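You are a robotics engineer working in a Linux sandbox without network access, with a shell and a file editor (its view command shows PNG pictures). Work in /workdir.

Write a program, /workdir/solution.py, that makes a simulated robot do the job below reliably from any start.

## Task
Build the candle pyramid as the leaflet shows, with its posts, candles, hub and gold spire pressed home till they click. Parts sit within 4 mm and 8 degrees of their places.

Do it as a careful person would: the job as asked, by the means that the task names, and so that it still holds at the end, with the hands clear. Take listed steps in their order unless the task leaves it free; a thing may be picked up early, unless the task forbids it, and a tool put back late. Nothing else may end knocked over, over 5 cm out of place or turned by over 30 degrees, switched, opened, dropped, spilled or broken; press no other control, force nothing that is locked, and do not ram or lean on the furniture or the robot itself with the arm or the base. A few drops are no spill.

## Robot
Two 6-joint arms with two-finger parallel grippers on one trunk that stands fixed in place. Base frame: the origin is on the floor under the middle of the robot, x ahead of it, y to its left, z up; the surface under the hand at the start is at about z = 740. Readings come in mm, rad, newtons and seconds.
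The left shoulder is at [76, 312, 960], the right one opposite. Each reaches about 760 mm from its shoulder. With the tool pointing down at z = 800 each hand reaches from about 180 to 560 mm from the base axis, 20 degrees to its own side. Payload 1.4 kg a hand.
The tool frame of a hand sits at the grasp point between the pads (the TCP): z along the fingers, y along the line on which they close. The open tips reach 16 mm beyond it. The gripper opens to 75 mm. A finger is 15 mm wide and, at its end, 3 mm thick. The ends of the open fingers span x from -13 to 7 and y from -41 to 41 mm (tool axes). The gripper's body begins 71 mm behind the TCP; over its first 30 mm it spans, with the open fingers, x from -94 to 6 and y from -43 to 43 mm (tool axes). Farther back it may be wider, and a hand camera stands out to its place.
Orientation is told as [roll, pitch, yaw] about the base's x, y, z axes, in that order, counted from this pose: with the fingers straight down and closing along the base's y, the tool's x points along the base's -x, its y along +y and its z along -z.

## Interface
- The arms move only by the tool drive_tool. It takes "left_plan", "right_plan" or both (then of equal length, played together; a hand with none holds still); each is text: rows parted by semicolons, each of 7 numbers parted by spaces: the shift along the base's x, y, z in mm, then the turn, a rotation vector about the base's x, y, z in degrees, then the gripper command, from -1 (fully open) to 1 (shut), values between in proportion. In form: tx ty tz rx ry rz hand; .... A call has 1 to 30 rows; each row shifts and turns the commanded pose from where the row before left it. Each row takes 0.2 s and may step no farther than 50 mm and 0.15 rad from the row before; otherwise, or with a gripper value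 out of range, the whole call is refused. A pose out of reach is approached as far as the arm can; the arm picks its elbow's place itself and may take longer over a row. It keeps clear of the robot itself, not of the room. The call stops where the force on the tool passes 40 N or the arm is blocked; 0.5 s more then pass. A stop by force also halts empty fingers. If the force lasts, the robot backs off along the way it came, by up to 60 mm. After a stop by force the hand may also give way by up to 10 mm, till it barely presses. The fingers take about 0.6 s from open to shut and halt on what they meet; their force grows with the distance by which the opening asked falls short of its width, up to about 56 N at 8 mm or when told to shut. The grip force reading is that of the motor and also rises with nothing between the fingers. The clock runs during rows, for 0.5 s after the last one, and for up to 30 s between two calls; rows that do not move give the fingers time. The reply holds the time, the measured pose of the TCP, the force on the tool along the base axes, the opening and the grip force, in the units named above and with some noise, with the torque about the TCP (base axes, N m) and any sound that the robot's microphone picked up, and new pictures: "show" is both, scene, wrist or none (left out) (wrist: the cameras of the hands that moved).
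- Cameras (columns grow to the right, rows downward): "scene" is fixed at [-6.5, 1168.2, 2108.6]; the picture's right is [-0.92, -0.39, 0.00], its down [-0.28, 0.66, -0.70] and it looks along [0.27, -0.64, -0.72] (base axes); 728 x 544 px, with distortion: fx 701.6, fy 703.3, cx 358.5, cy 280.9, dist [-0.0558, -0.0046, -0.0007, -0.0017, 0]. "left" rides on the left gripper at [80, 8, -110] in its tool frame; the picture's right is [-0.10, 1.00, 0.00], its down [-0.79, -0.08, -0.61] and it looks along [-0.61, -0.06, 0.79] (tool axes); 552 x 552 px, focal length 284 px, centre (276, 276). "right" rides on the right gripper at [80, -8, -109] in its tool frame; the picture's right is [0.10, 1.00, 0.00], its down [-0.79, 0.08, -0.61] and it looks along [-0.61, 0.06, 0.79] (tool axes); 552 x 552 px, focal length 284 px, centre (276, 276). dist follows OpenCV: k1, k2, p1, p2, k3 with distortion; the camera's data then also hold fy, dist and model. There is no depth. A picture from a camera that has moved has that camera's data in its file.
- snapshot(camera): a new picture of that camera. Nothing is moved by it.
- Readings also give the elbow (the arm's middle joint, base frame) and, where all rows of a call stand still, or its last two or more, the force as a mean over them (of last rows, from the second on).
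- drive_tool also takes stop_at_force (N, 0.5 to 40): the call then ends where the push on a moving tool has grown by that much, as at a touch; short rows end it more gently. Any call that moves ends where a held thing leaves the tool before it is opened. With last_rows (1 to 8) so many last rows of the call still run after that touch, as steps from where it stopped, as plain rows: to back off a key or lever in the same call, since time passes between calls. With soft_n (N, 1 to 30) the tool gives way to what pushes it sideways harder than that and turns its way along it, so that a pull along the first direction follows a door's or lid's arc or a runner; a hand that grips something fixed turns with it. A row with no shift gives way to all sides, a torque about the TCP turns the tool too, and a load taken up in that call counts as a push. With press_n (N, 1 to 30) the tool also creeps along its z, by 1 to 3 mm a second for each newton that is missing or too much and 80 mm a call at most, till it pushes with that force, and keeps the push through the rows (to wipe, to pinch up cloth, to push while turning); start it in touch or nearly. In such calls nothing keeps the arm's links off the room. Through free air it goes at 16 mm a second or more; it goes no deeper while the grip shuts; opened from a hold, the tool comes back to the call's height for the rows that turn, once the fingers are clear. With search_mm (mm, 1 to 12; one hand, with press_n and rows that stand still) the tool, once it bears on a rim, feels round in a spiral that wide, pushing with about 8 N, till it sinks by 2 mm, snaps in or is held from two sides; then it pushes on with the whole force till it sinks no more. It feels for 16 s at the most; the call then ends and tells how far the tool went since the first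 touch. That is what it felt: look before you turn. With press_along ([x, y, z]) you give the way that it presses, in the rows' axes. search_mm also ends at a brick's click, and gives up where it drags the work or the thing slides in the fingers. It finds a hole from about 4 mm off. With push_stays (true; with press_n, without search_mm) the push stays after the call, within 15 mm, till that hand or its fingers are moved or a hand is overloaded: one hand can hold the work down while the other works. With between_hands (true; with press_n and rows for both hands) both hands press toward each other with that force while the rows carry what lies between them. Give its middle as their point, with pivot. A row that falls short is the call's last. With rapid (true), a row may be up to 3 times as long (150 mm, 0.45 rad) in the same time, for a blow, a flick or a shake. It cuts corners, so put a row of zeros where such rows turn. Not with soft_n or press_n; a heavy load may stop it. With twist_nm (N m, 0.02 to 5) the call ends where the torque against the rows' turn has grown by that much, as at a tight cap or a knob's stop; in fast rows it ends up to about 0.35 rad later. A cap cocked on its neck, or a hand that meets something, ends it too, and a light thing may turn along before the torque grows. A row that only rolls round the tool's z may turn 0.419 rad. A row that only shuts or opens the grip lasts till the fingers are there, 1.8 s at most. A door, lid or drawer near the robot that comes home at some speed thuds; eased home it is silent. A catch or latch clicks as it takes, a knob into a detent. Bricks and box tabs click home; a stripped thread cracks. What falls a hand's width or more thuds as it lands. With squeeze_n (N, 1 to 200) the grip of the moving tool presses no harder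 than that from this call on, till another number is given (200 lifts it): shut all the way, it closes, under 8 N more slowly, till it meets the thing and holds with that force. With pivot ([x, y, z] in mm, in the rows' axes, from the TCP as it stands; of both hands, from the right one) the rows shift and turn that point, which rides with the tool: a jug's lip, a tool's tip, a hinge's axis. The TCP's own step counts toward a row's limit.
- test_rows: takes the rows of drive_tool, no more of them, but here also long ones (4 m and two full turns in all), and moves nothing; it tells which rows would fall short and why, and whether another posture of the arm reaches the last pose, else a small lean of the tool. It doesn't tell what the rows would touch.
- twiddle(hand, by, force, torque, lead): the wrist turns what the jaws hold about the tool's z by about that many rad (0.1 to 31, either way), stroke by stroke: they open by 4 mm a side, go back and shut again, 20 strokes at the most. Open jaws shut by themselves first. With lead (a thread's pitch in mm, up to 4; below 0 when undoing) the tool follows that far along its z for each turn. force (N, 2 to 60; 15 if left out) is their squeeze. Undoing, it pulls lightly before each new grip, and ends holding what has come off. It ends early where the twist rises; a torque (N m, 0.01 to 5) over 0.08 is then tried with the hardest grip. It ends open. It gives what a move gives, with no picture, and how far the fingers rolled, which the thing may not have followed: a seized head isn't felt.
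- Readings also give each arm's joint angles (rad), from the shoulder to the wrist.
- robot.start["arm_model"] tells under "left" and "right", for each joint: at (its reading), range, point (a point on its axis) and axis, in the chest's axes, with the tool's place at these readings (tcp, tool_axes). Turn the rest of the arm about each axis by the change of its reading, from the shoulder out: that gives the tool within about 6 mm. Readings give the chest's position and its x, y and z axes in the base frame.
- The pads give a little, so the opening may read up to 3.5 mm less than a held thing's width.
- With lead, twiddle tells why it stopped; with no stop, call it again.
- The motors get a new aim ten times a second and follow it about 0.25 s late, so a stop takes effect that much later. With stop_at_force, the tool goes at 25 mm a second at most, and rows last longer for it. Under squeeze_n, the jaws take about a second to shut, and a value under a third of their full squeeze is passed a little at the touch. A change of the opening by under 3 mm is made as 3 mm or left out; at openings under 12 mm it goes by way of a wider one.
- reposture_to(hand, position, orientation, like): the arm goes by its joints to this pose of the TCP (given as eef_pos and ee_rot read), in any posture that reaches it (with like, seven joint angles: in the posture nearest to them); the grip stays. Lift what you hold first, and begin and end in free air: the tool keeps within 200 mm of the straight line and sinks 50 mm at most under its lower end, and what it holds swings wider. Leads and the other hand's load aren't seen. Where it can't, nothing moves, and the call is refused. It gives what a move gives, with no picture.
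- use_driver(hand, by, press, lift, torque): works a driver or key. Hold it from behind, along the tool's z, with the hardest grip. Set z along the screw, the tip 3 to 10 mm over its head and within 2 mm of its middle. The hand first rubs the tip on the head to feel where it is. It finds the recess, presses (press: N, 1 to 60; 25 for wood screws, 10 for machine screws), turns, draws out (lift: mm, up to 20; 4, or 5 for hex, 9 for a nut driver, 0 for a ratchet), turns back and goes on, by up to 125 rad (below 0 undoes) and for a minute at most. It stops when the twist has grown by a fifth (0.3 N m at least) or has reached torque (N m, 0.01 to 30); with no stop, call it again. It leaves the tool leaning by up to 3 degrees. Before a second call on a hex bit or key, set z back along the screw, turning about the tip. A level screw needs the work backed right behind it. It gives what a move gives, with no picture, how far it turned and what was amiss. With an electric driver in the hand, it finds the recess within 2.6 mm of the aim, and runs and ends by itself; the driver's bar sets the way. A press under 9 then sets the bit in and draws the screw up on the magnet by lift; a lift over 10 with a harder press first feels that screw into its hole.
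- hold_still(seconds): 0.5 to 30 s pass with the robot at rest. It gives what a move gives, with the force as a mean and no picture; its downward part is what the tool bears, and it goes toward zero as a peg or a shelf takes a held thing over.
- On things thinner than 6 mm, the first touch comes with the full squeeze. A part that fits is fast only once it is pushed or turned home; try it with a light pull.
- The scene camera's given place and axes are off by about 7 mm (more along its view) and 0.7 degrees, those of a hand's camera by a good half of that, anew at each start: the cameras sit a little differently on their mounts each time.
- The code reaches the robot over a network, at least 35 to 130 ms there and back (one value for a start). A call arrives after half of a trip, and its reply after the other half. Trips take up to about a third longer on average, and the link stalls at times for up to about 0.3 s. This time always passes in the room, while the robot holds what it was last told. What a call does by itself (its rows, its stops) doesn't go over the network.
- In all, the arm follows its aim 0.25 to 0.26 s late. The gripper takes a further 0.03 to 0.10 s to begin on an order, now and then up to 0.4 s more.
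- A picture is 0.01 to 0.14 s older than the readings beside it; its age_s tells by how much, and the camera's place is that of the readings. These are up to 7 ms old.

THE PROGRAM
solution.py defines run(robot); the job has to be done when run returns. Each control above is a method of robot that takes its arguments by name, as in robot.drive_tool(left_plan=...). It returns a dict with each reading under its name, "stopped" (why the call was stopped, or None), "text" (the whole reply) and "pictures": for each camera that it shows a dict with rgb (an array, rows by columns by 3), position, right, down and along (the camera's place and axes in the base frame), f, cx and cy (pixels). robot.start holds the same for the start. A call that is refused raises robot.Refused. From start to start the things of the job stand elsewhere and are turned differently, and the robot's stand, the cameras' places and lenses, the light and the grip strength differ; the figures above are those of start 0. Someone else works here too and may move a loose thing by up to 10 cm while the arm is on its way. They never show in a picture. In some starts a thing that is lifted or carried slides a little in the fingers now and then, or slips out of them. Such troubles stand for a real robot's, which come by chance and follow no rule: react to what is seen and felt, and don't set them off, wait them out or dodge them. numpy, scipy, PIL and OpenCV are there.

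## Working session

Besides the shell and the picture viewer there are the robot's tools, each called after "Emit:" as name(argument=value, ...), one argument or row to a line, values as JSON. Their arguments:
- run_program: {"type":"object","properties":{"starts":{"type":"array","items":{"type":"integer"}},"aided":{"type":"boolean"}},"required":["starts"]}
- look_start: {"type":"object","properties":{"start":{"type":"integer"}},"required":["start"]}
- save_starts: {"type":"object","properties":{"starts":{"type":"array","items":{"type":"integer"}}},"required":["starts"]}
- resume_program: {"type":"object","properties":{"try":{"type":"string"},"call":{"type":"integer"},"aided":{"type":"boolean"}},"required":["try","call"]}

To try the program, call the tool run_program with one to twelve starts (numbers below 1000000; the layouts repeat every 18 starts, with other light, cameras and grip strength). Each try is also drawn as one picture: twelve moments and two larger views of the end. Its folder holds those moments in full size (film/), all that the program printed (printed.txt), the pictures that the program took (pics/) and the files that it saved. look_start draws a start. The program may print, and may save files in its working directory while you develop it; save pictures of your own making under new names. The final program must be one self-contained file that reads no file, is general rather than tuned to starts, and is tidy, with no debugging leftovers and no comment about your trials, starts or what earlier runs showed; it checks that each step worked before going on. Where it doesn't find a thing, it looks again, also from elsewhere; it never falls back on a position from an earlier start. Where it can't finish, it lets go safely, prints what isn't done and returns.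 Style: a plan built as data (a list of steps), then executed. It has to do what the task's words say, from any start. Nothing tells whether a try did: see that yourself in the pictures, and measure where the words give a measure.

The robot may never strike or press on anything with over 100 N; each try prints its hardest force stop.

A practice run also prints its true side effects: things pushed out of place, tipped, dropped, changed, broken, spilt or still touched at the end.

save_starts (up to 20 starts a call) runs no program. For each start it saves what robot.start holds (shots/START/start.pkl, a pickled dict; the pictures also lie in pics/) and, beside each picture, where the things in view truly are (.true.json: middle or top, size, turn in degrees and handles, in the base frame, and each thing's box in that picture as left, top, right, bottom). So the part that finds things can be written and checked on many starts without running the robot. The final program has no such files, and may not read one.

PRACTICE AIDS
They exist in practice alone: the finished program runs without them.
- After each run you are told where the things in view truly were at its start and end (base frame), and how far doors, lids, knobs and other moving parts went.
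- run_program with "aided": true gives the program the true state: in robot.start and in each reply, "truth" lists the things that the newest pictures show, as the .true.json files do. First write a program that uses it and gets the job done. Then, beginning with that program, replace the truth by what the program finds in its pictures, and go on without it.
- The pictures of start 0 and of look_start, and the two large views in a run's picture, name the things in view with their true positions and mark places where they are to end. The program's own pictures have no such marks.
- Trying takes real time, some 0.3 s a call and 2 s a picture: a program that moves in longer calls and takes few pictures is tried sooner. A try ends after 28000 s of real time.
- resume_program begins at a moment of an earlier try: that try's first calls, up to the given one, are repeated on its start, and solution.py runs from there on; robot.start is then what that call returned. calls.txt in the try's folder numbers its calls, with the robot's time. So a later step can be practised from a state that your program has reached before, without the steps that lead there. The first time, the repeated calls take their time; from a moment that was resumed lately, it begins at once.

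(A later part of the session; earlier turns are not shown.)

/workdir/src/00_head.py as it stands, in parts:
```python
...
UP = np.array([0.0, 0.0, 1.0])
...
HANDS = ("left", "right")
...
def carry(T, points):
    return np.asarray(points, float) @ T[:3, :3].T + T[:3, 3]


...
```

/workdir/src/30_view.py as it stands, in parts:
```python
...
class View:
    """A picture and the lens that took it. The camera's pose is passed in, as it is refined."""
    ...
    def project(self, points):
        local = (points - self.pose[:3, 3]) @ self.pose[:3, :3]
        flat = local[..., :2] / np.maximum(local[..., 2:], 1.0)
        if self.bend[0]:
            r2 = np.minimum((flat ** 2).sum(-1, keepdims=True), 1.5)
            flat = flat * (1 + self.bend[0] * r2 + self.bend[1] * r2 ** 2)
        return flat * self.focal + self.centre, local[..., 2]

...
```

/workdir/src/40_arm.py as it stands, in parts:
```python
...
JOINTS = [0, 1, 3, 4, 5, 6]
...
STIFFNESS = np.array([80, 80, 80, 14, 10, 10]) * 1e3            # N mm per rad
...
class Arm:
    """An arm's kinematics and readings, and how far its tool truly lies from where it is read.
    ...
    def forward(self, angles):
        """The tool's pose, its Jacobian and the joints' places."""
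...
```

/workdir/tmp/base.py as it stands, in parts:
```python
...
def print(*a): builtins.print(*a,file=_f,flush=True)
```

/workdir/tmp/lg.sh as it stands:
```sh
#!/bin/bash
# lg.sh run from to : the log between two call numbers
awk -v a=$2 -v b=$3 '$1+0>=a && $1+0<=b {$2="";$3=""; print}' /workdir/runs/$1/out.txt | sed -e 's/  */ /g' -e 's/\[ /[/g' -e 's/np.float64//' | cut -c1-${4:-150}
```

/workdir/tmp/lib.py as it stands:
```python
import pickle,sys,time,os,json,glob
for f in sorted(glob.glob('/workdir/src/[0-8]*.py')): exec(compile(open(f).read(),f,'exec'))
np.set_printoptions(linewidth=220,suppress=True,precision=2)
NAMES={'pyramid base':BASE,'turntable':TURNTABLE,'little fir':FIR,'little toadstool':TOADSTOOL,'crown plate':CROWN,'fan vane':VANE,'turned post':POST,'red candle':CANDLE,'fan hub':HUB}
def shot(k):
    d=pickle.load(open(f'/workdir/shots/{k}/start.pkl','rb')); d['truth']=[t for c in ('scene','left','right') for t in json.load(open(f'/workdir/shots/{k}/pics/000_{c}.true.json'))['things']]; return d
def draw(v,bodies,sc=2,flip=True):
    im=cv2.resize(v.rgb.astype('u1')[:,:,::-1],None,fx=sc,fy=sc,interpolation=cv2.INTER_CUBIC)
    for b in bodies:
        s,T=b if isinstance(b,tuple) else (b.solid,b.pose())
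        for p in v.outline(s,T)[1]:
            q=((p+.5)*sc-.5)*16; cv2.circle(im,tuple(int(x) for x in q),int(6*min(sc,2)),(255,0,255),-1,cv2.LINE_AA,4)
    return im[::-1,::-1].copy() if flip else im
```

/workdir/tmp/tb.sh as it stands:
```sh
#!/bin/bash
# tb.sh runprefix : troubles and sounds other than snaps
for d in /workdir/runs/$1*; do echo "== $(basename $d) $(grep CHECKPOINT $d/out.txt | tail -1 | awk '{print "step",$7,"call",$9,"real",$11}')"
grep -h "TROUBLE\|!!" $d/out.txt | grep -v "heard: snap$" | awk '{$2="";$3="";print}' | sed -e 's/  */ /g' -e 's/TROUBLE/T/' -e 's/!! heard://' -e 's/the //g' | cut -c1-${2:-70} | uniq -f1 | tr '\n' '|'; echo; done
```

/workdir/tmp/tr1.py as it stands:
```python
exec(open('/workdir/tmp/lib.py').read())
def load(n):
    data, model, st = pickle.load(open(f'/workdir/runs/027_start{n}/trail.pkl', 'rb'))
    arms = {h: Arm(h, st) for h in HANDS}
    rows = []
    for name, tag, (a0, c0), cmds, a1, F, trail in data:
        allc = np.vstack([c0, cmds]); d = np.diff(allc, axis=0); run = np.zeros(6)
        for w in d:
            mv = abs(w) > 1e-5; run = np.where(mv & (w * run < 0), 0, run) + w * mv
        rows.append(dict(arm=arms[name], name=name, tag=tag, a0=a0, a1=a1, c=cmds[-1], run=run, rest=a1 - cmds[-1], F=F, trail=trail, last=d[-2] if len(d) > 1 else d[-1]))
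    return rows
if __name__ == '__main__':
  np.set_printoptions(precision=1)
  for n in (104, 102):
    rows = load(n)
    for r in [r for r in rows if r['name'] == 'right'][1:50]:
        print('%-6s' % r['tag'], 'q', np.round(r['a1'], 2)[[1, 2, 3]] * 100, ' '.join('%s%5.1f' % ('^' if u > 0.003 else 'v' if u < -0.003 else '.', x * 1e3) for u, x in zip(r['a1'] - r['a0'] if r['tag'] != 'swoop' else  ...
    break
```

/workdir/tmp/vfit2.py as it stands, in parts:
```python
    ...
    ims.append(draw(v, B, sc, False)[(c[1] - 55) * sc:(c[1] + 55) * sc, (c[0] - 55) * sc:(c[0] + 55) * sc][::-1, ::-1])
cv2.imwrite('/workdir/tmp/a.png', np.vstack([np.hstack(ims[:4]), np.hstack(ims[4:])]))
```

```bash
cd /workdir; cat > tmp/tr5.py <<'EOF'
exec(open('/workdir/tmp/lib.py').read())
np.set_printoptions(precision=1)
data, model, st = pickle.load(open('/workdir/runs/028_start104/trail.pkl', 'rb'))
a = Arm('right', st); print(data[3][5]['right_joint angles'], data[3][5]['right_eef_pos'], data[3][5]['right_ee_rot'], data[3][5]['right_moment'], a.limits.T.round(2).tolist())
for name, tag, (a0, c0), cmds, a1, r, trail in data[:26]:
    q = np.array(r['right_joint angles'])[JOINTS]; J = a.forward(a1)[1]
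    wr = np.r_[r['right_ft_force'], np.array(r['right_moment']) * 1e3]
    print('%-6s' % tag, 'solve-q', (a1 - q) * 1e3, 'rest(solve)', (a1 - cmds[-1]) * 1e3, 'rest(q)', (q - cmds[-1]) * 1e3, 'tau', J.T @ wr / STIFFNESS * 1e3)
EOF
python tmp/tr5.py
```

```text
[0.517, 0.353, 0.0, 1.524, 0.571, 1.566, -0.005] [479.5, -60.9, 978.5] [0.002, -0.694, 0.524] [-0.04, 0.04, 0.01] [[-2.58, -1.54, 0.03, -1.54, 0.03, -2.06], [3.02, 2.06, 3.05, 1.54, 3.11, 2.06]]
travel solve-q [ 0.2  1.1 -0.6  1.1  0.  -0.2] rest(solve) [ 2.7 -5.5  1.9 19.8 -5.5  9.8] rest(q) [ 2.6 -6.7  2.5 18.7 -5.5  9.9] tau [-5.5  1.1  7.6 41.1 15.6 -4.4]
line   solve-q [-0.2 -0.5  1.1 -0.  -1.4 -0.8] rest(solve) [-1.6 15.3 -8.6  8.7  6.2  1.1] rest(q) [-1.4 15.8 -9.7  8.7  7.5  1.9] tau [  0.9  -4.9 -12.2 -48.8  -1.3   0.6]
swoop  solve-q [-0.4  0.3  0.2  2.   2.4  0.9] rest(solve) [ -4.1 -12.2  -5.   12.6  -6.4  -9.2] rest(q) [ -3.8 -12.5  -5.2  10.6  -8.8 -10.1] tau [  4.3  -0.2  -0.6  -1.4 -13.9   4.9]
swoop  solve-q [-0.7 -0.6 -0.7  0.9 -2.1 -0.9] rest(solve) [-3.1 -8.2 -5.7 12.6 -8.6 -8.1] rest(q) [-2.3 -7.6 -5.  11.7 -6.4 -7.2] tau [ 0.1 -4.5 -4.1 -7.2  0.7 -1.7]
swoop  solve-q [ 0.5 -0.7  2.3  0.   0.9  0.9] rest(solve) [ -1.4 -11.7  -3.6   8.2  -5.2  -5.4] rest(q) [ -1.9 -11.   -5.9   8.1  -6.1  -6.3] tau [ 2.7 -2.6 -3.6 -8.9 -6.4  4.5]
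swoop  solve-q [-0.1 -0.8 -0.9  2.3 -0.2 -0.1] rest(solve) [ -1.   -9.2 -15.8  20.4  -2.5  -4.6] rest(q) [ -0.9  -8.4 -14.9  18.1  -2.3  -4.5] tau [ 0.6 -2.  -1.6 -0.  -3.4  0.7]
rest   solve-q [ 0.1 -1.2 -0.   1.8 -0.2  0. ] rest(solve) [ -0.9  -9.5 -15.   19.8  -2.4  -4.5] rest(q) [ -0.9  -8.4 -14.9  18.1  -2.3  -4.5] tau [ 0.1 -1.6 -1.2 -1.7 -2.1  0.4]
lower  solve-q [0.5 0.8 0.3 1.5 0.1 0.4] rest(solve) [ -0.4  -6.6 -17.   19.4  -2.1  -4.1] rest(q) [ -0.9  -7.4 -17.3  17.9  -2.3  -4.5] tau [-7.7 -3.9 -3.7 -8.4 20.7 -5.2]
lower  solve-q [-0.7 -1.9  0.6 -1.1  1.9  0.5] rest(solve) [ 0.3 -5.3 -4.   8.  -0.4 -2. ] rest(q) [ 1.1 -3.4 -4.7  9.2 -2.3 -2.5] tau [-3.5 -0.4  0.2  1.1 11.7 -4.3]
lower  solve-q [-0.  -2.8  1.2 -0.8 -0.2 -2. ] rest(solve) [-0.9 -6.1 -9.6 15.9 -2.5 -4.5] rest(q) [ -0.9  -3.4 -10.8  16.7  -2.3  -2.5] tau [-3.9  0.3 -1.6 -8.5 11.8 -7.1]
lower  solve-q [ 0.3 -0.7 -1.7  2.   0.  -1.8] rest(solve) [ -0.6  -4.1 -12.9  18.4  -2.3  -4.3] rest(q) [ -0.9  -3.4 -11.3  16.4  -2.3  -2.5] tau [  2.6  -1.6  -4.1 -16.4  -6.1  -1.2]
rise   solve-q [ 0.8 -1.   2.2  0.4  0.3  0.6] rest(solve) [ -2.1 -11.5  15.3 -17.7  -3.9  -3.9] rest(q) [ -2.9 -10.5  13.1 -18.1  -4.3  -4.5] tau [ 1.2 -1.3  2.2 14.6 -4.2  1.6]
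travel solve-q [-0.2 -1.  -1.1  1.   0.1 -1.1] rest(solve) [ 10.1   7.6 -16.6  -1.9  12.8  11.9] rest(q) [ 10.2   8.6 -15.5  -2.9  12.7  13. ] tau [ -1.   -0.4  -4.  -20.4   4.7   2.9]
line   solve-q [-0.8 -1.8  0.8  1.2  0.3  0.5] rest(solve) [  7.4 -15.1  -1.8  10.   12.8   6.4] rest(q) [  8.2 -13.3  -2.6   8.8  12.5   6. ] tau [ 1.6 -0.7 -0.2  3.6 -3.9  3.8]
swoop  solve-q [-1.2 -1.3 -0.4  2.3 -0.8 -1.6] rest(solve) [ -2.6  -3.9 -11.9  15.9  -6.3  -7.5] rest(q) [ -1.4  -2.6 -11.6  13.7  -5.5  -5.9] tau [-0.8 -2.8 -3.6 -5.5  4.2 -2.3]
swoop  solve-q [ 0.6 -0.6  0.2  0.6 -0.1 -0.7] rest(solve) [ 0.5 -7.  -7.7 10.8 -4.5 -4.7] rest(q) [-0.1 -6.4 -7.9 10.2 -4.4 -4. ] tau [ 0.8 -1.4 -1.2  1.7 -4.5 -1.3]
swoop  solve-q [ 0.  -1.6  1.2  0.8  1.  -0.1] rest(solve) [  0.1  -3.4 -11.7  12.4  -4.8  -3.5] rest(q) [  0.1  -1.8 -12.9  11.6  -5.7  -3.4] tau [-2.2 -2.  -3.6 -8.   5.1 -2.8]
swoop  solve-q [-0.5 -1.6  1.   0.   0.8 -0.6] rest(solve) [-2.6 -6.4 -6.2 10.7 -6.  -5.4] rest(q) [-2.1 -4.8 -7.2 10.6 -6.7 -4.8] tau [-3.3 -0.9 -0.4  0.7 10.2 -5.1]
rest   solve-q [-0.6 -1.9  1.7 -0.4  0.7 -0.6] rest(solve) [-2.7 -6.7 -5.5 10.3 -6.  -5.5] rest(q) [-2.1 -4.8 -7.2 10.6 -6.7 -4.8] tau [-0.3  0.9  0.  -2.3 -0.  -1.8]
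lower  solve-q [ 0.2 -2.5  2.7 -0.8  1.   0. ] rest(solve) [-1.9 -8.5 -6.6 12.4 -5.7 -4.8] rest(q) [-2.1 -6.  -9.3 13.2 -6.7 -4.8] tau [-2.4 -2.6 -4.2 -9.5  7.3 -1.7]
lower  solve-q [ 0.3 -1.7  1.9 -0.7  1.1  0.1] rest(solve) [-1.8 -7.2 -8.4 12.9 -5.7 -4.7] rest(q) [ -2.1  -5.5 -10.3  13.6  -6.7  -4.8] tau [  1.9  -1.5   0.   10.5 -10.8   2.1]
lower  solve-q [ 1.4 -1.   0.7 -0.3  1.6  0.2] rest(solve) [-0.7 -7.3 -8.7 13.2 -5.2 -3.6] rest(q) [-2.1 -6.3 -9.4 13.5 -6.7 -3.8] tau [ 1.9 -2.8 -3.7 -7.4 -6.7 -0.7]
lower  solve-q [ 0.8 -0.6  0.4  0.5  2.1  1.4] rest(solve) [-1.3 -6.6 -7.8 11.6 -4.6 -2.4] rest(q) [-2.1 -6.  -8.2 11.1 -6.7 -3.8] tau [ 0.8 -3.7 -2.7  0.9 -5.5  2.9]
rise   solve-q [-1.3 -1.8  2.1 -0.7 -1.1 -0.3] rest(solve) [ -1.3  12.6  16.  -19.   -6.8  -4.1] rest(q) [ -0.1  14.3  14.  -18.3  -5.7  -3.8] tau [-2.7  4.3  3.5 -2.7  6.4 -2.1]
travel solve-q [ 0.2 -0.6  0.4 -0.2 -0.7 -1.1] rest(solve) [-1.3 -2.8  8.9  6.5  7.9  7.4] rest(q) [-1.6 -2.2  8.5  6.7  8.6  8.5] tau [-1.6 -0.5  4.1 23.2  4.6  3. ]
line   solve-q [ 0.2 -1.4 -0.5  1.  -1.3  0.7] rest(solve) [ -0.4  -6.1 -11.1  13.2  -4.8  -4. ] rest(q) [ -0.6  -4.8 -10.6  12.2  -3.5  -4.7] tau [-1.  -1.2 -2.  -3.5  1.7  1.5]
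```

```bash
cd /workdir; cat > tmp/tr6.py <<'EOF'
exec(open('/workdir/tmp/tr1.py').read().split("if __name__")[0])
np.set_printoptions(precision=1)
SETS = []
for n in (104, 102, 110, 101):
  rows = load(n)
  for name in HANDS:
    R = [r for r in rows if r['name'] == name and r['tag'] not in ('rest', 'home')]
    for r in R:
        T, J, piv = r['arm'].forward(r['a1']); r['J'] = J; mv = r['a1'] - r['a0']; r['d'] = np.sign(r['run'])
        r['ok'] = (r['run'] != 0) & ((abs(mv) > 0.006) & (np.sign(mv) == r['d']) | (r['tag'] == 'swoop') | (r['tag'] == 'travel'))
        # gravity torque (N m): masses at elbow, wrist, hand
        ax = J[3:].T; pts = [(piv[1] + piv[2]) / 2, (piv[2] + piv[3]) / 2, carry(T, (-20, 0, -110))]; ms = [1.3, 1.2, 0.9]; first = [1, 2, 5]
        r['g'] = np.array([sum(m * 9.81 * np.cross(p - piv[j], -UP) @ ax[j] for p, m, f in zip(pts, ms, first) if j <= f) for j in range(6)]) / 1e3
    SETS.append(R)
if __name__ == '__main__':
  for j in range(6):
    X, y, tags = [], [], []
    for s, R in enumerate(SETS):
        for r in R:
            if not r['ok'][j]: continue
            x = np.zeros(16 + 5); x[s] = 1; x[8 + s] = -r['d'][j]; g = r['g'][j] - np.mean([q['g'][j] for q in R])
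            x[16] = g; x[17] = -r['d'][j] * (abs(r['g'][j]) - np.mean([abs(q['g'][j]) for q in R])); x[18] = -r['d'][j] * (r['tag'] == 'travel'); x[19] = -r['d'][j] * (r['tag'] in ('line', 'rise')); x[20] = -r['d'][j] * (r['tag'] == 'lower')
            X.append(x); y.append(r['rest'][j] * 1e3); tags.append(r['tag'])
    X, y, tags = np.array(X), np.array(y), np.array(tags); c = np.linalg.lstsq(X.T @ X + 0.1 * np.eye(21), X.T @ y, rcond=None)[0]; e = y - X @ c
    print(j, 'bias', c[:8], 'fric', c[8:16], 'g %.2f g*d %.2f travel %.1f line %.1f lower %.1f' % tuple(c[16:]), 'gmean %.1f sd %.1f' % (np.mean([r['g'][j] for r in R]), np.std([r['g'][j] for r in R])), {t: round(float(e[tags == t].std()), 1) for t in set(tags.tolist())})
EOF
python tmp/tr6.py
```

```text
0 bias [ 2.1  5.4  1.4 -0.2 -1.8  1.7 -0.8 -1.3] fric [3.5 4.5 3.6 2.8 4.7 4.2 2.8 3.2] g -0.00 g*d 0.00 travel 0.1 line -2.0 lower 0.0 gmean 0.0 sd 0.0 {'travel': 3.2, 'swoop': 2.3, 'line': 2.9}
1 bias [2.  5.6 0.7 4.6 4.  8.3 4.3 3. ] fric [ 8.5  8.7 11.6  8.8  8.3 10.7 10.9  9.2] g -0.46 g*d 0.97 travel -0.9 line 1.5 lower -1.6 gmean 4.1 sd 1.6 {'rise': 4.1, 'swoop': 3.8, 'line': 3.4, 'travel': 6.0, 'lower': 3.1}
2 bias [16.3  2.  12.2 11.7  7.5  3.4  0.7  9.5] fric [14.1 11.9 12.9 13.4 13.  13.2 11.8 13.6] g -4.40 g*d -0.63 travel -2.6 line -1.2 lower 0.6 gmean 4.2 sd 0.2 {'rise': 5.7, 'swoop': 5.2, 'line': 5.8, 'travel': 7.4, 'lower': 4.6}
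3 bias [-13.1  -1.2  -7.2 -11.9  -9.1  -7.8   2.1  -7.7] fric [12.2 13.7 10.6 13.3 13.5 11.  13.6 11.8] g 2.62 g*d 0.93 travel -2.1 line -0.8 lower 0.3 gmean 0.5 sd 0.2 {'rise': 5.2, 'swoop': 5.3, 'line': 5.8, 'travel': 6.7, 'lower': 5.2}
4 bias [ 2.7  5.4  0.1 -0.7 -1.9  1.  -0.9 -1.7] fric [6.8 8.7 9.8 6.6 5.4 5.6 7.  7. ] g 17.17 g*d -7.98 travel 1.4 line -1.9 lower 0.0 gmean -0.0 sd 0.0 {'travel': 3.9, 'swoop': 3.2, 'line': 2.6}
5 bias [ 2.4  3.   2.4 -1.3 -2.5 -0.1  0.3 -0.1] fric [6.9 6.7 5.9 6.8 5.3 7.5 6.7 5.8] g -0.73 g*d -0.49 travel 0.5 line -1.7 lower 0.0 gmean 0.0 sd 0.0 {'travel': 3.3, 'swoop': 2.6, 'line': 2.4}
```

```bash
cd /workdir; cat > tmp/tr7.py <<'EOF'
exec(open('/workdir/tmp/tr6.py').read().split("if __name__")[0])
np.set_printoptions(precision=2)
F0 = np.array([3.7, 9.5, 13, 12.5, 7, 6.5]); NOISE = np.array([2.5, 3.7, 5.3, 5.3, 3, 2.6])
def ev(qd=0.1, qr=0.2, sb=2, sf=1.2, grav=1.0, trav=1.4, jump=0, qb=0, use=('travel', 'line', 'swoop', 'rise', 'lower'), rho=0):
    E = {}
    rng = np.random.default_rng(0)
    for R in SETS:
        x = np.r_[np.zeros(6), 0, 4, 0, 0, 0, 0, F0]; P = np.diag(np.r_[[5] * 3, [10] * 3, [sb] * 6, [sf] * 6] ** 2.); off = np.zeros(6); first = True
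        for k, r in enumerate(R):
            if jump and k % 50 == 25: off += rng.normal(0, 1, 6) * (4, 4, 4, 10, 10, 10); P[:6, :6] += np.diag([16, 16, 16, 100, 100, 100])
            Ji = np.linalg.inv(r['J'] * np.array([1e-3] * 3 + [1] * 3)[:, None])
            H = np.hstack([Ji, np.eye(6), -np.diag(r['d'])]); y = r['rest'] * 1e3 + Ji @ off
            y[1] += r['d'][1] * grav * (r['g'][1] - 4.1)
            ok = r['ok']; inn = (y - H @ x)
            if k > 6:
                tag = r['tag'] + ('1' if r['tag'] == 'swoop' and R[k - 1]['tag'] != 'swoop' else '')
                E.setdefault(tag, []).append(r['J'][:3] @ (inn * ok) / 1e3)
            P += np.diag(np.r_[[qd] * 3, [qr] * 3, [qb] * 6, [0] * 6] ** 2.)
            if r['tag'] not in use: continue
            s = NOISE * (trav if r['tag'] == 'travel' else 1); N = np.diag(s ** 2); N[2, 3] = N[3, 2] = rho * s[2] * s[3]
            S = (H @ P @ H.T + N)[ok][:, ok]; K = P @ H[ok].T @ np.linalg.inv(S); x = x + K @ inn[ok]; P = P - K @ H[ok] @ P
    return ' '.join('%s %s' % (k, np.sqrt(np.mean(np.square(v), 0))) for k, v in sorted(E.items()))
E = {}
for R in SETS:
    for k, r in enumerate(R[7:], 7):
        tag = r['tag'] + ('1' if r['tag'] == 'swoop' and R[k - 1]['tag'] != 'swoop' else '')
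        E.setdefault(tag, []).append(r['J'][:3] @ ((r['rest'] - np.where(r['run'] > 0, r['trail'][1], r['trail'][0])) * r['ok']))
print('old  ', ' '.join('%s %s' % (k, np.sqrt(np.mean(np.square(v), 0))) for k, v in sorted(E.items())))
for kw in (dict(), dict(qd=0.3), dict(qd=0.6), dict(qd=0.3, qr=1), dict(qd=0.3, grav=0), dict(qd=0.3, sb=0), dict(qd=0.3, sb=4), dict(qd=0.3, sf=0), dict(qd=0.3, qb=0.5), dict(qd=.3, rho=-.8), dict(qd=.3, trav=2.5), dict(qd=.3, use=('travel', 'line', 'swoop')), dict(qd=.3, jump=1)):
    print(kw); print('     ', ev(**kw))
EOF
python tmp/tr7.py
```

```text
Traceback (most recent call last):
  File "/workdir/tmp/tr7.py", line 1, in <module>
    exec(open('/workdir/tmp/tr6.py').read().split("if __name__")[0])
    ~~~~^^^^^^^^^^^^^^^^^^^^^^^^^^^^^^^^^^^^^^^^^^^^^^^^^^^^^^^^^^^^
  File "<string>", line 1
    exec(open('/workdir/tmp/tr1.py').read().split("
                                                  ^
SyntaxError: unterminated string literal (detected at line 1)
```

```bash
cd /workdir; sed -i '1s/.*/exec(open("\/workdir\/tmp\/tr6.py").read().rsplit("if __name__", 1)[0])/' tmp/tr7.py; python tmp/tr7.py
```

```text
old   line [0.76 0.55 1.62] lower [0.51 0.16 0.97] rise [1.   0.32 2.08] swoop [0.58 0.56 1.09] swoop1 [0.6  0.67 1.17] travel [1.39 1.06 2.95]
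{}
      line [0.67 0.45 1.22] lower [0.51 0.16 1.01] rise [0.58 0.18 1.19] swoop [0.55 0.58 1.04] swoop1 [0.54 0.56 1.1 ] travel [1.25 1.01 2.61]
{'qd': 0.3}
      line [0.7  0.49 1.24] lower [0.56 0.18 0.97] rise [0.63 0.2  1.32] swoop [0.59 0.6  1.03] swoop1 [0.61 0.62 1.08] travel [1.26 0.99 2.62]
{'qd': 0.6}
      line [0.79 0.54 1.34] lower [0.64 0.21 1.03] rise [0.68 0.21 1.45] swoop [0.63 0.63 1.06] swoop1 [0.68 0.73 1.14] travel [1.28 1.   2.62]
{'qd': 0.3, 'qr': 1}
      line [0.67 0.49 1.22] lower [0.51 0.17 0.95] rise [0.62 0.2  1.31] swoop [0.56 0.55 1.  ] swoop1 [0.56 0.59 1.06] travel [1.24 0.98 2.63]
{'qd': 0.3, 'grav': 0}
      line [0.7  0.49 1.44] lower [0.58 0.17 1.03] rise [0.67 0.21 1.54] swoop [0.62 0.6  1.18] swoop1 [0.64 0.63 1.19] travel [1.26 1.   2.6 ]
{'qd': 0.3, 'sb': 0}
      line [0.7  0.5  1.24] lower [0.58 0.18 0.98] rise [0.65 0.2  1.34] swoop [0.6  0.6  1.02] swoop1 [0.61 0.62 1.07] travel [1.25 0.98 2.64]
{'qd': 0.3, 'sb': 4}
      line [0.7  0.49 1.25] lower [0.56 0.18 0.97] rise [0.63 0.2  1.31] swoop [0.59 0.6  1.04] swoop1 [0.61 0.63 1.09] travel [1.27 1.01 2.6 ]
{'qd': 0.3, 'sf': 0}
      line [0.73 0.52 1.35] lower [0.58 0.18 0.97] rise [0.82 0.27 1.43] swoop [0.6  0.61 1.07] swoop1 [0.62 0.64 1.13] travel [1.33 1.03 2.67]
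{'qd': 0.3, 'qb': 0.5}
      line [0.67 0.49 1.22] lower [0.54 0.17 0.95] rise [0.63 0.2  1.31] swoop [0.57 0.56 1.03] swoop1 [0.6  0.64 1.08] travel [1.26 0.99 2.63]
{'qd': 0.3, 'rho': -0.8}
      line [0.67 0.47 1.24] lower [0.51 0.16 0.95] rise [0.59 0.18 1.27] swoop [0.57 0.6  1.02] swoop1 [0.57 0.62 1.05] travel [1.23 0.99 2.62]
{'qd': 0.3, 'trav': 2.5}
      line [0.69 0.46 1.25] lower [0.57 0.18 0.98] rise [0.64 0.2  1.29] swoop [0.58 0.61 1.01] swoop1 [0.59 0.59 1.06] travel [1.26 1.   2.65]
{'qd': 0.3, 'use': ('travel', 'line', 'swoop')}
      line [0.74 0.5  1.33] lower [0.57 0.18 0.97] rise [0.72 0.23 1.37] swoop [0.6  0.6  1.04] swoop1 [0.64 0.62 1.11] travel [1.31 1.   2.64]
{'qd': 0.3, 'jump': 1}
      line [0.72 0.53 1.24] lower [0.87 0.24 1.51] rise [1.72 0.54 1.75] swoop [1.15 0.87 1.21] swoop1 [0.62 0.68 1.09] travel [1.28 1.58 2.7 ]
```

```bash
cd /workdir; bash tmp/lg.sh 026_start105 92 125 170; for r in 100 101 103 106 107 109; do bash tmp/tb.sh 026_start$r 60; done
```

```text
92 line <487.6 -90.1 862.6 p55 h-12> err [-1.64 1.03 0.81] F [-3.6 3.36 1.93]
93 relax F [-0.8 0.6 0.2]
94 grip 18.20 gap 17.7 F [-0.51 0.76 -0.04]
95 line <486.2 -88.8 960.8 p55 h-12> err [0.27 2.56 -5.27] F [-0.5 0.9 -0.7]
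96 best_spin -5
96 look left turnta 0.80/88 base 0.85/49
96 pick left fir <-7.3 1.3 20.5 p44 h-10>
96 reach left fir <-7.3 1.3 20.5 p44 h-10> 38.00
97 travel left <365.9 245.2 830.0 p44 h-10> [7.97 0.73 2.41] q3 2.64
98 look left fir 0.89/66 base 0.72/65
99 line <365.8 245.2 774.5 p44 h-10> err [-4.26 1.56 -5.14] F [1. 0.6 1.6]
100 look left fir 0.84/59 base 0.86/43
101 line <365.7 245.2 760.5 p43 h-10> err [-5.27 1.4 -4.83] F [0.1 0.3 1.7]
105 grip 0.00 gap 22.0 F [0.12 0.26 0.81]
106 line <364.4 244.1 787.8 p43 h-10> err [2.55 0.01 1.65] F [0.4 0.3 -2. ]
107 look left fir 0.72/52 base 0.79/51 hand [8.03 0.19 20.27]
107 seating
108 !! stopped in row 7 (left hand): the held thing left the tool; the commanded pose is now the measured one
108 TROUBLE the left arm stopped short
108 recover None
109 relax F [-0.8 0.1 -0.6] OFF [-110.67 116.99 16.38] tilt 0.6
110 grip 30 gap 29.9 F [0.99 -0.41 -0.55]
111 line <462.7 95.3 857.6 p44 h-24> err [-0.29 0.2 2.13] F [0.2 0.1 -0.5]
112 travel left <393.4 120.5 933.4 p17 h-26> [0.21 0.43 4.19] q3 1.59
113 look left base 0.85/178
113 locate fir True <440.4 169.1 740.0 p0 h-13>
113 search
113 fit fit the fir
113 misfit 283.47 aside -30.59 high 0.3 deg, clicks 0
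113 aim fit the fir
113 turn_rotor 1.38 0.21
113 pick left fir <-7.4 0.0 20.5 p44 h0>
113 reach left fir <-7.4 0.0 20.5 p44 h0> 38.00
114 travel left <433.2 170.7 830.0 p44 h-13> [0.01 -3.88 3.41] q3 2.31
115 look left fir 0.88/71 base 0.75/86
116 line <433.2 170.8 774.5 p44 h-13> err [1.15 -1.4 3.34] F [-0.2 -0.2 1.5]
117 look left fir 0.86/65 base 0.77/54
118 line <433.0 170.8 760.5 p44 h-13> err [-0.85 -0.8 0.92] F [0. 0.1 0.7]
119 grip 0.00 gap 22.0 F [0.36 -0.02 1.07]
120 line <433.2 170.4 790.4 p44 h-13> err [-0.36 1.59 -1.41] F [0. -0.2 -1.5] OFF [-184.43 156.95 -2.93] tilt 0.1
121 look left fir 0.76/50 base 0.70/72 OFF [-184.47 156.91 -2.67] tilt 1.0 hand [10.16 -0.15 20.7 ]
121 seating
122 travel left <468.6 -63.9 823.4 p44 h-48> [1.9 2.11 -1.86] q3 1.58
123 look left fir 0.84/43 turnta 0.82/122 base 0.78/223 OFF [0.47 5.18 28.71] tilt 0.3 hand [10.18 -0.2 20.67]
123 enter 7 -1 11
125 look left fir 0.79/43 turnta 0.81/98 base 0.76/217 OFF [-0.53 2.11 11.23] tilt 0.5 hand [10.18 -0.27 20.66]
== 026_start100 step 17 call 498 real 1864
124 T turntable has been moved|216 !! stopped in row 4 (left hand): arm was blocked; comman|216 T left arm stopped short|217 !! stopped in row 8 (left hand): arm was blocked; comman|217 T left arm stopped short|218 !! stopped in row 8 (left hand): arm was blocked; comman|218 T left arm stopped short|219  snap / stopped in row 8 (left hand): arm was blocked; c|219 T left arm stopped short|498 T no hand can bring vane to its seat|if MAX_TS: raise Abort|
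== 026_start101 step 14 call 422 real 1450
380  pop, pop|381  snap, snap|422 T no hand can bring vane to its seat|
== 026_start103 step 23 call 766 real 3237
239  snap / stopped in row 2 (left hand): arm was blocked; c|239 T left arm stopped short|330  snap / stopped in row 3 (left hand): arm was blocked; c|330 T left arm stopped short|565 T vane is not home|
== 026_start106 step 17 call 516 real 1964
516 T no hand can bring vane to its seat|
== 026_start107 step 15 call 407 real 1447
407 T no hand can bring vane to its seat|
== 026_start109 step 15 call 408 real 1435
433 T vane does not show where it should|
```

```bash
cd /workdir; bash tmp/tb.sh 026_start105 60; bash tmp/lg.sh 026_start105 445 470 150; grep -h "pop" runs/0*/out.txt | wc -l; grep -B1 -A3 "pop" runs/02[2-6]*/out.txt | grep "pop\|snap" | awk '{print $1,$5,$6,$7,$8}' | sed 's/runs.//; s/.out.txt//' | tr '\n' '|'
```

```text
== 026_start105 step 15 call 520 real 1870
108 !! stopped in row 7 (left hand): held thing left tool; c|108 T left arm stopped short|227 !! stopped in row 3 (left hand): arm was blocked; comman|227 T left arm stopped short|228  snap / stopped in row 8 (left hand): arm was blocked; c|228 T left arm stopped short|255 !! stopped in row 4 (left hand): arm was blocked; comman|255 T left arm stopped short|256  snap / stopped in row 7 (left hand): arm was blocked; c|256 T left arm stopped short|454  pop, pop|455  snap, snap|457  pop|520 T no hand can bring vane to its seat|542 T right arm finds no clear way|if MAX_TS: raise Abort|
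445 line <516.7 -92.6 927.3 p39 h-2> err [-1.44 -0.38 -0.63] F [-0.6 -0.8 -0.1] OFF [-1.97 0.74 21.41] tilt 0.6
445 sink
446 line <515.2 -93.0 921.2 p39 h-2> err [-1.66 -1.45 -0.3 ] F [0.8 0.2 0.3] OFF [-4.12 0.21 15.67] tilt 0.8
447 line <514.5 -94.0 917.2 p39 h-2> err [-1.32 -0.46 0.35] F [-0.4 -1.6 -0.1] OFF [-4.51 0.36 12.35] tilt 0.8
447 enter 10 -1 6
449 look right crown 0.68/141 base 0.83/90 OFF [-2.25 0.37 7.79] tilt 0.3 hand [27.35 -0.08 2.46]
451 look right crown 0.67/141 base 0.84/89 OFF [-2.14 -0.35 11.33] tilt 0.4 hand [27.38 -0.06 2.44]
453 look right crown 0.68/138 base 0.81/90 OFF [-0.28 0.09 13.68] tilt 0.5 hand [27.43 -0.07 2.42]
454 !! heard: pop, pop
454 line <517.1 -93.2 911.4 p39 h-2> err [0.74 1.03 3.27] F [0.4 0. 0.1] OFF [0.93 0.7 9.18] tilt 0.6
455 !! heard: snap, snap
456 look right crown 0.70/142 base 0.82/93 OFF [-0.49 -0.56 12.8 ] tilt 1.2 hand [27.42 -0.03 2.27]
457 !! heard: pop
457 line <517.4 -94.1 911.2 p39 h-2> err [0.33 -0.15 4.2 ] F [-1.1 -0.7 0.8] OFF [-0.16 -0.89 10.09] tilt 0.9
459 look right crown 0.69/138 base 0.82/91 OFF [-1.61 0.38 11.8 ] tilt 0.2 hand [27.52 0.01 2.23]
460 line <515.9 -93.5 911.5 p40 h-2> err [-0.03 0.04 -0.85] F [-0.5 -0.1 -0.1] OFF [-1.65 0.43 5.18] tilt 0.3
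460 sink -1
461 line <515.9 -93.5 905.2 p40 h-2> err [0.17 -0.25 -0.4 ] F [-0.4 0.2 -0.5] OFF [-1.56 0.11 -0.77] tilt 0.2
461 bottom_out
461 let_go right base
462 relax F [-0.2 0.1 -0.7] OFF [-1.65 -0.07 -0.27] tilt 0.2
463 grip 45.50 gap 45.8 F [0. 0.11 0. ]
464 line <516.0 -93.8 950.3 p40 h-2> err [-0.47 -0.76 -4.28] F [0.7 0.4 -2.1]
465 look right crown 0.71/134 base 0.81/56
465 misfit 1.88 aside -0.85 high 0.1 deg, clicks 5
466 CHECKPOINT before step 13 call 466 real 1643 s
466 === STEP 13 fit the hub
466 fit fit the hub
466 misfit 386.01 aside -172.30 high 19.1 deg, clicks 5
466 pick right hub <0.0 3.4 22.1 p29 h-90>
466 reach right hub <0.0 3.4 22.1 p29 h-90> 71.00
467 travel right <484.3 -474.7 807.2 p29 h-73> [4.78 -2.61 1.8 ] q3 1.68
468 look right hub 0.85/158
469 line <483.6 -474.2 776.2 p29 h-74> err [0.77 1.38 1.57] F [0.5 0. 1.4]
470 look right hub 0.82/153
25
022_start3:403 heard: pop, pop |022_start3-404 heard: snap, snap |022_start3:421 heard: pop  |022_start3:429 heard: pop  |022_start3:433 heard: pop  |022_start3:440 heard: pop  |023_start3:441 heard: pop, pop, pop|023_start3-442 heard: snap, snap, snap|023_start3:450 heard: pop, pop |023_start3:451 heard: pop  |025_start3:695 heard: pop  |025_start3-696 heard: snap  |026_start101:380 heard: pop, pop |026_start101-381 heard: snap, snap |026_start104:581 heard: pop  |026_start104-582 heard: snap  |026_start104:665 heard: pop  |026_start104:672 heard: pop  |026_start105:454 heard: pop, pop |026_start105-455 heard: snap, snap |026_start105:457 heard: pop  |
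```

```bash
cd /workdir; cat runs/026_start105/printed.txt | head -20; cat tmp/zoom.py; ls runs/026_start105/p0[45]*.pkl | tr '\n' ' ' | sed 's/runs.026_start105.//g'
```

```text
fit the fir: the left arm stopped short
fit the vane: no hand can bring the vane to its seat
fit the vane: the right arm finds no clear way
fit the vane: the right arm finds no clear way
line 1210, in travel
    raise Trouble(f"the {arm.name} arm finds no clear way")
          ~~~~~~~^^^^^^^^^^^^^^^^^^^^^^^^^^^^^^^^^^^^^^^^^^
  File "solution.py", line 1904, in tinit
    if ST['troubles'] > MAX_TROUBLES: raise Abort
                                      ^^^^^^^^^^^
<run_path>.Abort

# zoom.py out scale half kindname file.pkl ... : zoomed crops round the foot of the held (or named) part, without and with the model
exec(open('/workdir/tmp/lib.py').read())
out, sc, half, name = sys.argv[1], int(sys.argv[2]), int(sys.argv[3]), sys.argv[4]
KINDS = {k.name: k for k in (BASE, POST_RACK, VANE_RACK, TURNTABLE, FIR, TOADSTOOL, POST, CANDLE, CROWN, HUB, VANE, SPIRE)}
cols = []
for f in sys.argv[5:]:
    rgb, arm, cam, tool, gap, parts, truth = pickle.load(open(f, 'rb'))
    v = View(dict(rgb=rgb, f=283.8, cx=276, cy=276, position=cam[:3, 3], right=cam[:3, 0], down=cam[:3, 1], along=cam[:3, 2]))
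    sol = [(KINDS[n].solid, T) for n, T, q, l in parts] + [(fi, tool @ at(0, s * gap / 2, 0)) for s, fi in zip((1, -1), FINGERS)]
    v.arrange(sol)
    n, T, q, l = min((p for p in parts if p[0] == name), key=lambda p: np.linalg.norm(p[1][:3, 3] - tool[:3, 3]))
    c = v.project(carry(T, (0, 0, 3)))[0].astype(int).clip(half, 551 - half)
    ims = [draw(v, b, sc, False)[(c[1] - half) * sc:(c[1] + half) * sc, (c[0] - half) * sc:(c[0] + half) * sc][::-1, ::-1].copy() for b in ([], sol)]
    cv2.putText(ims[0], f[-9:-4], (4, 16), 0, .55, (0, 255, 255), 1, cv2.LINE_AA); cols.append(np.vstack(ims))
cv2.imwrite(out, np.hstack(cols))
p0401.pkl p0403.pkl p0407.pkl p0409.pkl p0411.pkl p0421.pkl p0425.pkl p0427.pkl p0434.pkl p0436.pkl p0438.pkl p0440.pkl p0442.pkl p0444.pkl p0449.pkl p0451.pkl p0453.pkl p0456.pkl p0459.pkl p0465.pkl p0468.pkl p0470.pkl p0474.pkl p0476.pkl p0478.pkl p0480.pkl p0483.pkl p0495.pkl p0498.pkl p0500.pkl p0504.pkl p0506.pkl p0508.pkl p0510.pkl p0519.pkl p0524.pkl p0526.pkl p0532.pkl p0534.pkl p0536.pkl p0542.pkl 
```

```bash
cd /workdir; cat > tmp/feet.py <<'EOF'
exec(open('/workdir/tmp/lib.py').read())
cols = []
for f in sys.argv[1:]:
    rgb, arm, cam, tool, gap, parts, truth = pickle.load(open(f, 'rb'))
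    v = View(dict(rgb=rgb, f=283.8, cx=276, cy=276, position=cam[:3, 3], right=cam[:3, 0], down=cam[:3, 1], along=cam[:3, 2]))
    half, sc = 22, 6; ims = []
    for n, T, q, l in parts:
        if n != 'post': continue
        c = v.project(carry(T, (0, 0, 3)))[0].astype(int).clip(half, 551 - half)
        ims.append(draw(v, [], sc, False)[(c[1] - half) * sc:(c[1] + half) * sc, (c[0] - half) * sc:(c[0] + half) * sc][::-1, ::-1].copy())
    cv2.putText(ims[0], f[-9:-4], (4, 16), 0, .55, (0, 255, 255), 1, cv2.LINE_AA); cols.append(np.vstack(ims))
cv2.imwrite('tmp/a.png', np.hstack(cols))
EOF
python tmp/feet.py runs/026_start105/p0{453,456,459,465,480}.pkl; bash tmp/lg.sh 026_start105 436 445 150
```

```text
436 look right crown 0.71/166 base 0.85/90 OFF [-2.5 -0.29 38.94] tilt 1.9 hand [27.35 -0.19 6.04]
436 enter 26 11
438 look right crown 0.73/164 base 0.82/95 OFF [0.7 -2.13 27.56] tilt 0.5 hand [27.33 -0.18 6.1 ]
440 mend crown plate ((0.6881408244808453), 159) <499.6 -92.4 913.0 p8 h-2>
440 look right crown 0.69/159 base 0.82/98 OFF [1.47 -1.05 26.99] tilt 8.5 hand [27.36 -0.13 2.96]
442 look right crown 0.66/154 base 0.84/86 OFF [-2.99 1.02 27.48] tilt 1.9 hand [27.28 -0.11 2.67]
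444 look right crown 0.66/160 base 0.83/84 OFF [-0.47 0.46 28.27] tilt 0.5 hand [27.28 -0.11 2.52]
445 line <516.7 -92.6 927.3 p39 h-2> err [-1.44 -0.38 -0.63] F [-0.6 -0.8 -0.1] OFF [-1.97 0.74 21.41] tilt 0.6
445 sink
```

View /workdir/tmp/a.png

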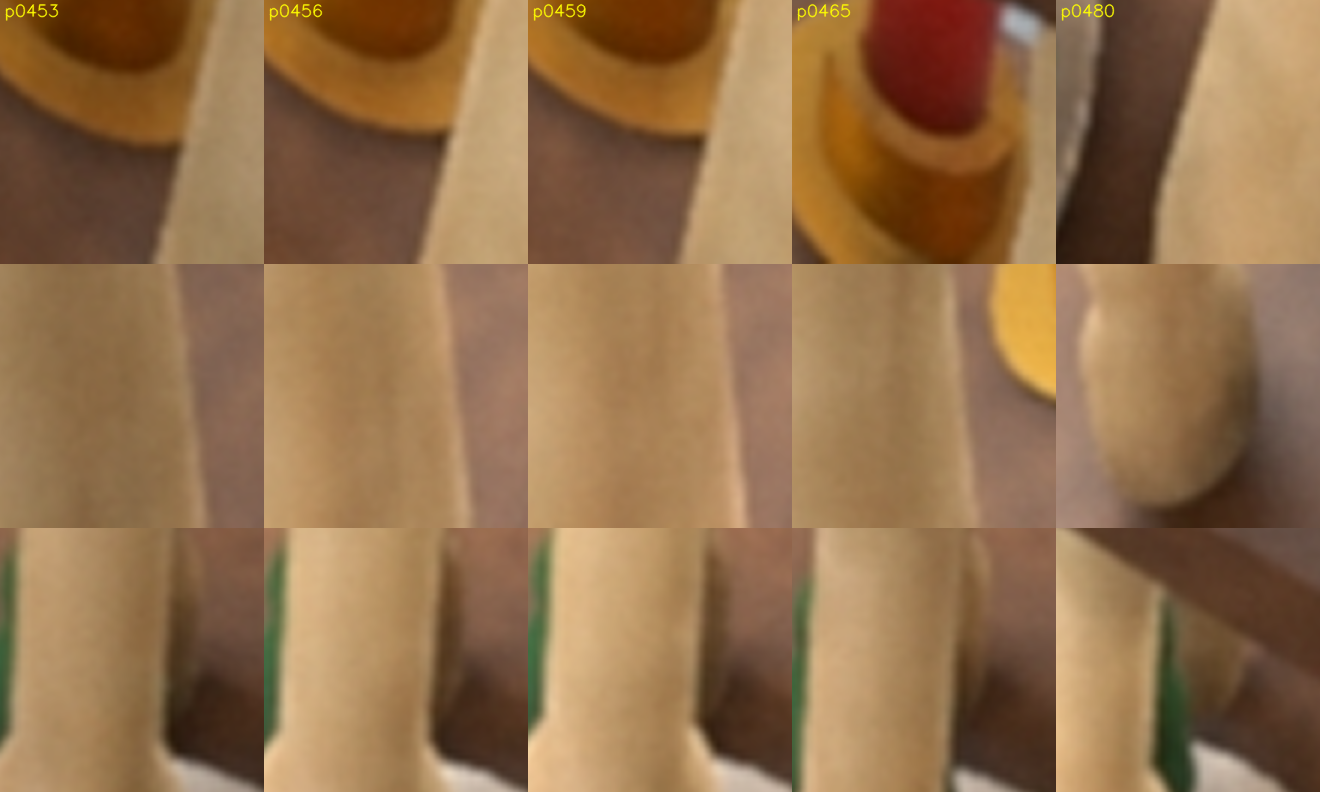

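```bash
cd /workdir; for r in 026_start100 026_start101 026_start103 026_start104 026_start106 026_start107 026_start109; do echo == $r; awk '/STEP 12/{p=1} /STEP 13/{p=0} p' runs/$r/out.txt | awk '/seating/{p=1} /let_go/{p=0} p' | grep "OFF\|enter\|!!" | sed -e 's/^ *\([0-9]*\) *[0-9]* *[0-9]* *\([a-z!]*\).*OFF/\1 \2/' -e 's/  */ /g' -e 's/\[ /[/g' -e 's/hand \[[^ ]* [^ ]* / h/' -e 's/tilt /t/' -e 's/^ *[0-9]* [0-9]* [0-9]* //' | tr '\n' '|'; echo; done
```

```text
== 026_start100
348 look [-3.63 2.22 43.47] t0.1  h-9.74]|enter 26 11|350 look [-0.01 -2.6 27.33] t0.2  h-9.46]|352 look [0.21 -1.83 27.33] t0.5  h-9.27]|354 look [-0.2 -0.45 27.28] t0.4  h-9.1 ]|355 line [0.09 0.25 21.67] t0.4|356 line [0.1 0.37 15.75] t0.4|357 line [-0.17 0.24 11.15] t0.3|enter 10 -1 6|359 look [-1.03 -0.11 10.88] t0.5  h-8.86]|360 line [-0.92 0.7 6.07] t0.6|361 line [-0.96 0.64 -0.17] t0.7|
== 026_start101
361 look [-1.98 1.61 45.73] t1.3  h4.25]|enter 26 11|363 look [-0.92 -2.9 27.86] t0.2  h4.31]|365 look [-0.74 -0.2 26.97] t0.5  h4.28]|366 line [0.55 -0.06 25.78] t0.3|368 look [0.57 0.82 27.39] t0.4  h4.27]|370 look [0.39 -0.16 27.26] t0.2  h4.25]|371 line [3.63 0.45 26.77] t0.6|373 look [-1.82 0.41 27.62] t1.3  h4.11]|374 line [-1.12 0.76 24.29] t1.2|375 line [-0.16 0.92 22.69] t1.0|376 line [-0.85 0.78 17.24] t0.9|377 line [-0.55 0.63 13.94] t0.8|enter 10 -1 6|379 look [0.01 -0.48 10.71] t0.2  h4.04]|!! heard: pop, pop|380 line [0.45 -0.5 9.65] t0.2|!! heard: snap, snap|382 look [-1.2 0.21 12.57] t0.5  h3.93]|383 line [-0.07 0.4 8.3 ] t0.4|384 line [-0.02 0.53 5.75] t0.5|385 line [0.36 0.79 2.82] t0.5|386 line [0.39 0.61 2.29] t0.5|387 line [0.23 0.94 2.19] t0.5|388 push [-1.74 0.59 -0.95] t0.9|
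== 026_start103
370 look [1.64 0.53 53.81] t0.7  h6.39]|enter 26 11|372 look [0.06 -1.34 26.9 ] t3.3  h5.8 ]|374 look [-1.07 -1.43 26.8 ] t1.5  h5.37]|376 look [-0.49 -0.39 26.98] t0.8  h5.04]|377 line [0.75 -0.4 25.53] t0.3|379 look [0.03 0.78 27.92] t6.6  h1.88]|380 line [-2.04 0.73 20.34] t7.0|381 line [-2.25 1.1 13.55] t6.8|enter 10 -1 6|383 look [-2. 0.21 8.17] t0.2  h2.03]|385 look [-3.08 -0.38 11.31] t0.2  h2.22]|387 look [-1.75 -0.11 13.76] t0.1  h2.29]|388 line [-1.72 -0. 7.78] t0.2|389 line [-1.7 0.46 4.42] t0.3|390 line [-1.75 0.61 1.02] t0.2|
== 026_start104
360 look [-3.36 3.47 49.56] t1.8  h5.84]|enter 26 11|362 look [-2.39 0.87 26.91] t4.0  h5.36]|364 look [-2.99 0. 26.52] t1.2  h5.12]|366 look [-2.06 -0.73 26.65] t1.1  h4.91]|368 look [-2.17 0.73 26.72] t0.8  h4.71]|369 line [2.52 -0.54 23.53] t0.5|370 line [1.31 -0.37 13.3 ] t0.1|enter 10 -1 6|372 look [0.27 0.73 7.63] t1.4  h4.38]|374 look [-2.62 0.22 10.57] t0.2  h4.51]|376 look [-2.59 0.34 10.62] t0.1  h4.5 ]|378 look [-2.07 1.27 10.43] t0.1  h4.53]|379 line [-0.05 1.37 7.43] t0.8|380 line [0.03 0.76 2.3 ] t0.6|381 line [0.01 0.98 -0.32] t0.7|
== 026_start106
366 look [-2.96 3.1 47.24] t0.7  h4.17]|enter 26 11|368 look [-0.53 -2.02 31.87] t0.1  h4.24]|370 look [-0.38 -0.44 28.38] t0.1  h4.22]|371 line [0.47 0.23 24.14] t0.2|372 line [0.18 -0.08 16.07] t0.1|373 line [0.48 0.08 10.93] t0.1|enter 10 -1 6|375 look [-0.85 -0.69 11.87] t0.2  h4.19]|377 look [0.9 0.4 13.89] t0.2  h4.16]|379 look [-0.3 0.14 12.79] t0.3  h4.14]|380 line [-0.26 0.82 6.86] t0.4|381 line [-0.1 0.83 2.28] t0.4|382 line [-0.16 0.83 -0.38] t0.4|
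== 026_start107
334 look [-4.69 0.27 44.93] t1.0  h-2.57]|enter 26 11|336 look [-1.15 -1.78 27.8 ] t0.4  h-2.52]|338 look [-0.05 -1.81 27.22] t0.2  h-2.45]|340 look [-0.4 -0.14 27.38] t0.2  h-2.4 ]|341 line [0.59 0.38 24.91] t0.1|343 look [0.05 -0.5 27.64] t0.2  h-2.36]|344 line [0.17 -0.22 23.18] t0.1|345 line [0.94 0.13 19.46] t0.2|346 line [-0.3 0.46 13.31] t0.1|enter 10 -1 6|348 look [0.01 0.03 12.92] t0.1  h-2.28]|349 line [-0.32 0.15 5.78] t0.2|350 line [0.07 0.82 -0.53] t0.0|
== 026_start109
343 look [-4.71 0.6 42.97] t1.0  h3.72]|enter 26 11|345 look [-1.22 -1.5 28.65] t0.2  h3.76]|347 look [-0.84 -0.12 26.62] t0.4  h3.78]|348 line [-1.23 0.05 21.74] t0.5|349 line [-1.21 0.31 16.33] t0.3|350 line [-0.7 0.31 11.91] t0.4|enter 10 -1 6|352 look [-0.77 0.17 9.86] t0.1  h3.79]|353 line [-0.65 0.59 6.68] t0.1|354 line [-0.81 0.55 2.73] t0.1|355 line [-0.67 0.7 0.64] t0.1|
```

```bash
cd /workdir; bash tmp/lg.sh 026_start100 203 224 150 | grep -v TROUBLE; for r in runs/026_start*; do awk '/=== STEP/{s=$6} /push/{n[s]=$5; F[s]=$0} END{for(k=6;k<=20;k++) if(k in n) printf "%s:%s ", k, n[k]; print ""}' $r/out.txt; done
```

```text
203 line <476.1 372.4 825.8 p61 h13> err [-0.06 0.36 -0.55] F [-0.1 0.1 0.3]
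204 grip 0.00 gap 13.4 F [0.28 -0.65 1.43]
205 line <476.0 372.9 856.2 p61 h12> err [2.55 0.12 1.98] F [0. 0.2 -0.7]
206 look left post 0.60/74 hand [54.14 -0.11 42.93]
206 seating
207 travel left <559.6 -59.5 860.6 p61 h-78> [1.04 -1.48 7.05] q3 1.16
208 look left post 0.75/83 base 0.87/57 OFF [1.9 0.79 40.57] tilt 0.6 hand [53.84 -0.24 42.81]
208 enter 9 -1 11
210 look left post 0.76/81 base 0.85/52 OFF [0.01 1.82 11.56] tilt 0.5 hand [53.76 -0.25 42.85]
212 look left post 0.78/81 base 0.84/51 OFF [-0.96 0.53 11.75] tilt 0.3 hand [53.67 -0.25 42.92]
213 line <559.4 -58.4 830.6 p61 h-78> err [0.26 -0.78 -0.87] F [0.7 0.1 1.7] OFF [-0.28 0.08 2.63] tilt 0.3
213 sink -1
214 line <559.6 -59.2 826.1 p61 h-78> err [0.32 -0.41 1.35] F [-1. 0.9 1.7] OFF [0.29 -0.02 0.35] tilt 0.2
214 bottom_out
215 push 7 F [-0.1 1. 7.7] gap 13.4 OFF [-1.25 0.8 -3.06] tilt 0.7
216 !! stopped in row 4 (left hand): the arm was blocked; the commanded pose is now the measured one
216 push 12 F [-0.2 0.2 0. ] gap 13.4 OFF [1.85 -1.12 2.22] tilt 0.7
217 !! stopped in row 8 (left hand): the arm was blocked; the commanded pose is now the measured one
217 push 16 F [-0.8 0. -0.2] gap 13.4 OFF [3.08 -2.32 2.69] tilt 1.1
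218 !! stopped in row 8 (left hand): the arm was blocked; the commanded pose is now the measured one
218 push 20 F [-0.2 0.3 -1.1] gap 13.4 OFF [4.22 -3.79 2.44] tilt 1.5
219 !! heard: snap / stopped in row 8 (left hand): the arm was blocked; the commanded pose is now the measured one
219 push 25 F [0.4 -0.6 -1.4] gap 13.4 OFF [4.9 -3.71 -0.12] tilt 1.5
219 let_go left base
220 relax F [-1.3 0.4 -0.4] OFF [5.5 -3.4 -0.09] tilt 1.2
221 grip 20.90 gap 21.4 F [-1.05 0.48 0.21]
222 line <562.3 -63.5 931.4 p62 h-78> err [-3.37 0.8 -7.98] F [0.7 -0.7 -0.1]
223 look left post 0.77/85 base 0.75/38
223 misfit 2.97 aside -1.31 high 0.8 deg, clicks 2
224 CHECKPOINT before step 8 call 224 real 792 s
224 === STEP 8 fit the post
224 fit fit the post
224 misfit 251.33 aside -2.61 high 0.2 deg, clicks 2
224 pick left post <-7.3 1.3 71.0 p44 h-10>
224 reach left post <-7.3 1.3 71.0 p44 h-10> 29.00
6:16 7:25 8:12 9:16 10:12 11:16 13:20 
6:16 7:16 8:16 9:16 10:16 11:16 12:3 13:20 
6:12 7:20 8:16 9:12 10:16 11:16 
6:16 7:16 8:12 9:12 10:16 11:12 13:20 16:3 19:3 20:16 
6:16 7:16 8:16 9:16 10:16 11:16 13:20 
6:16 7:16 8:12 9:16 10:16 11:16 13:20 
6:16 7:12 8:12 9:12 10:16 11:16 13:16 16:3 
6:16 7:16 8:16 9:16 10:12 11:16 13:20 
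6:16 7:16 8:16 9:16 10:16 11:12 13:20 
6:16 7:12 8:16 9:16 10:16 11:12 
```

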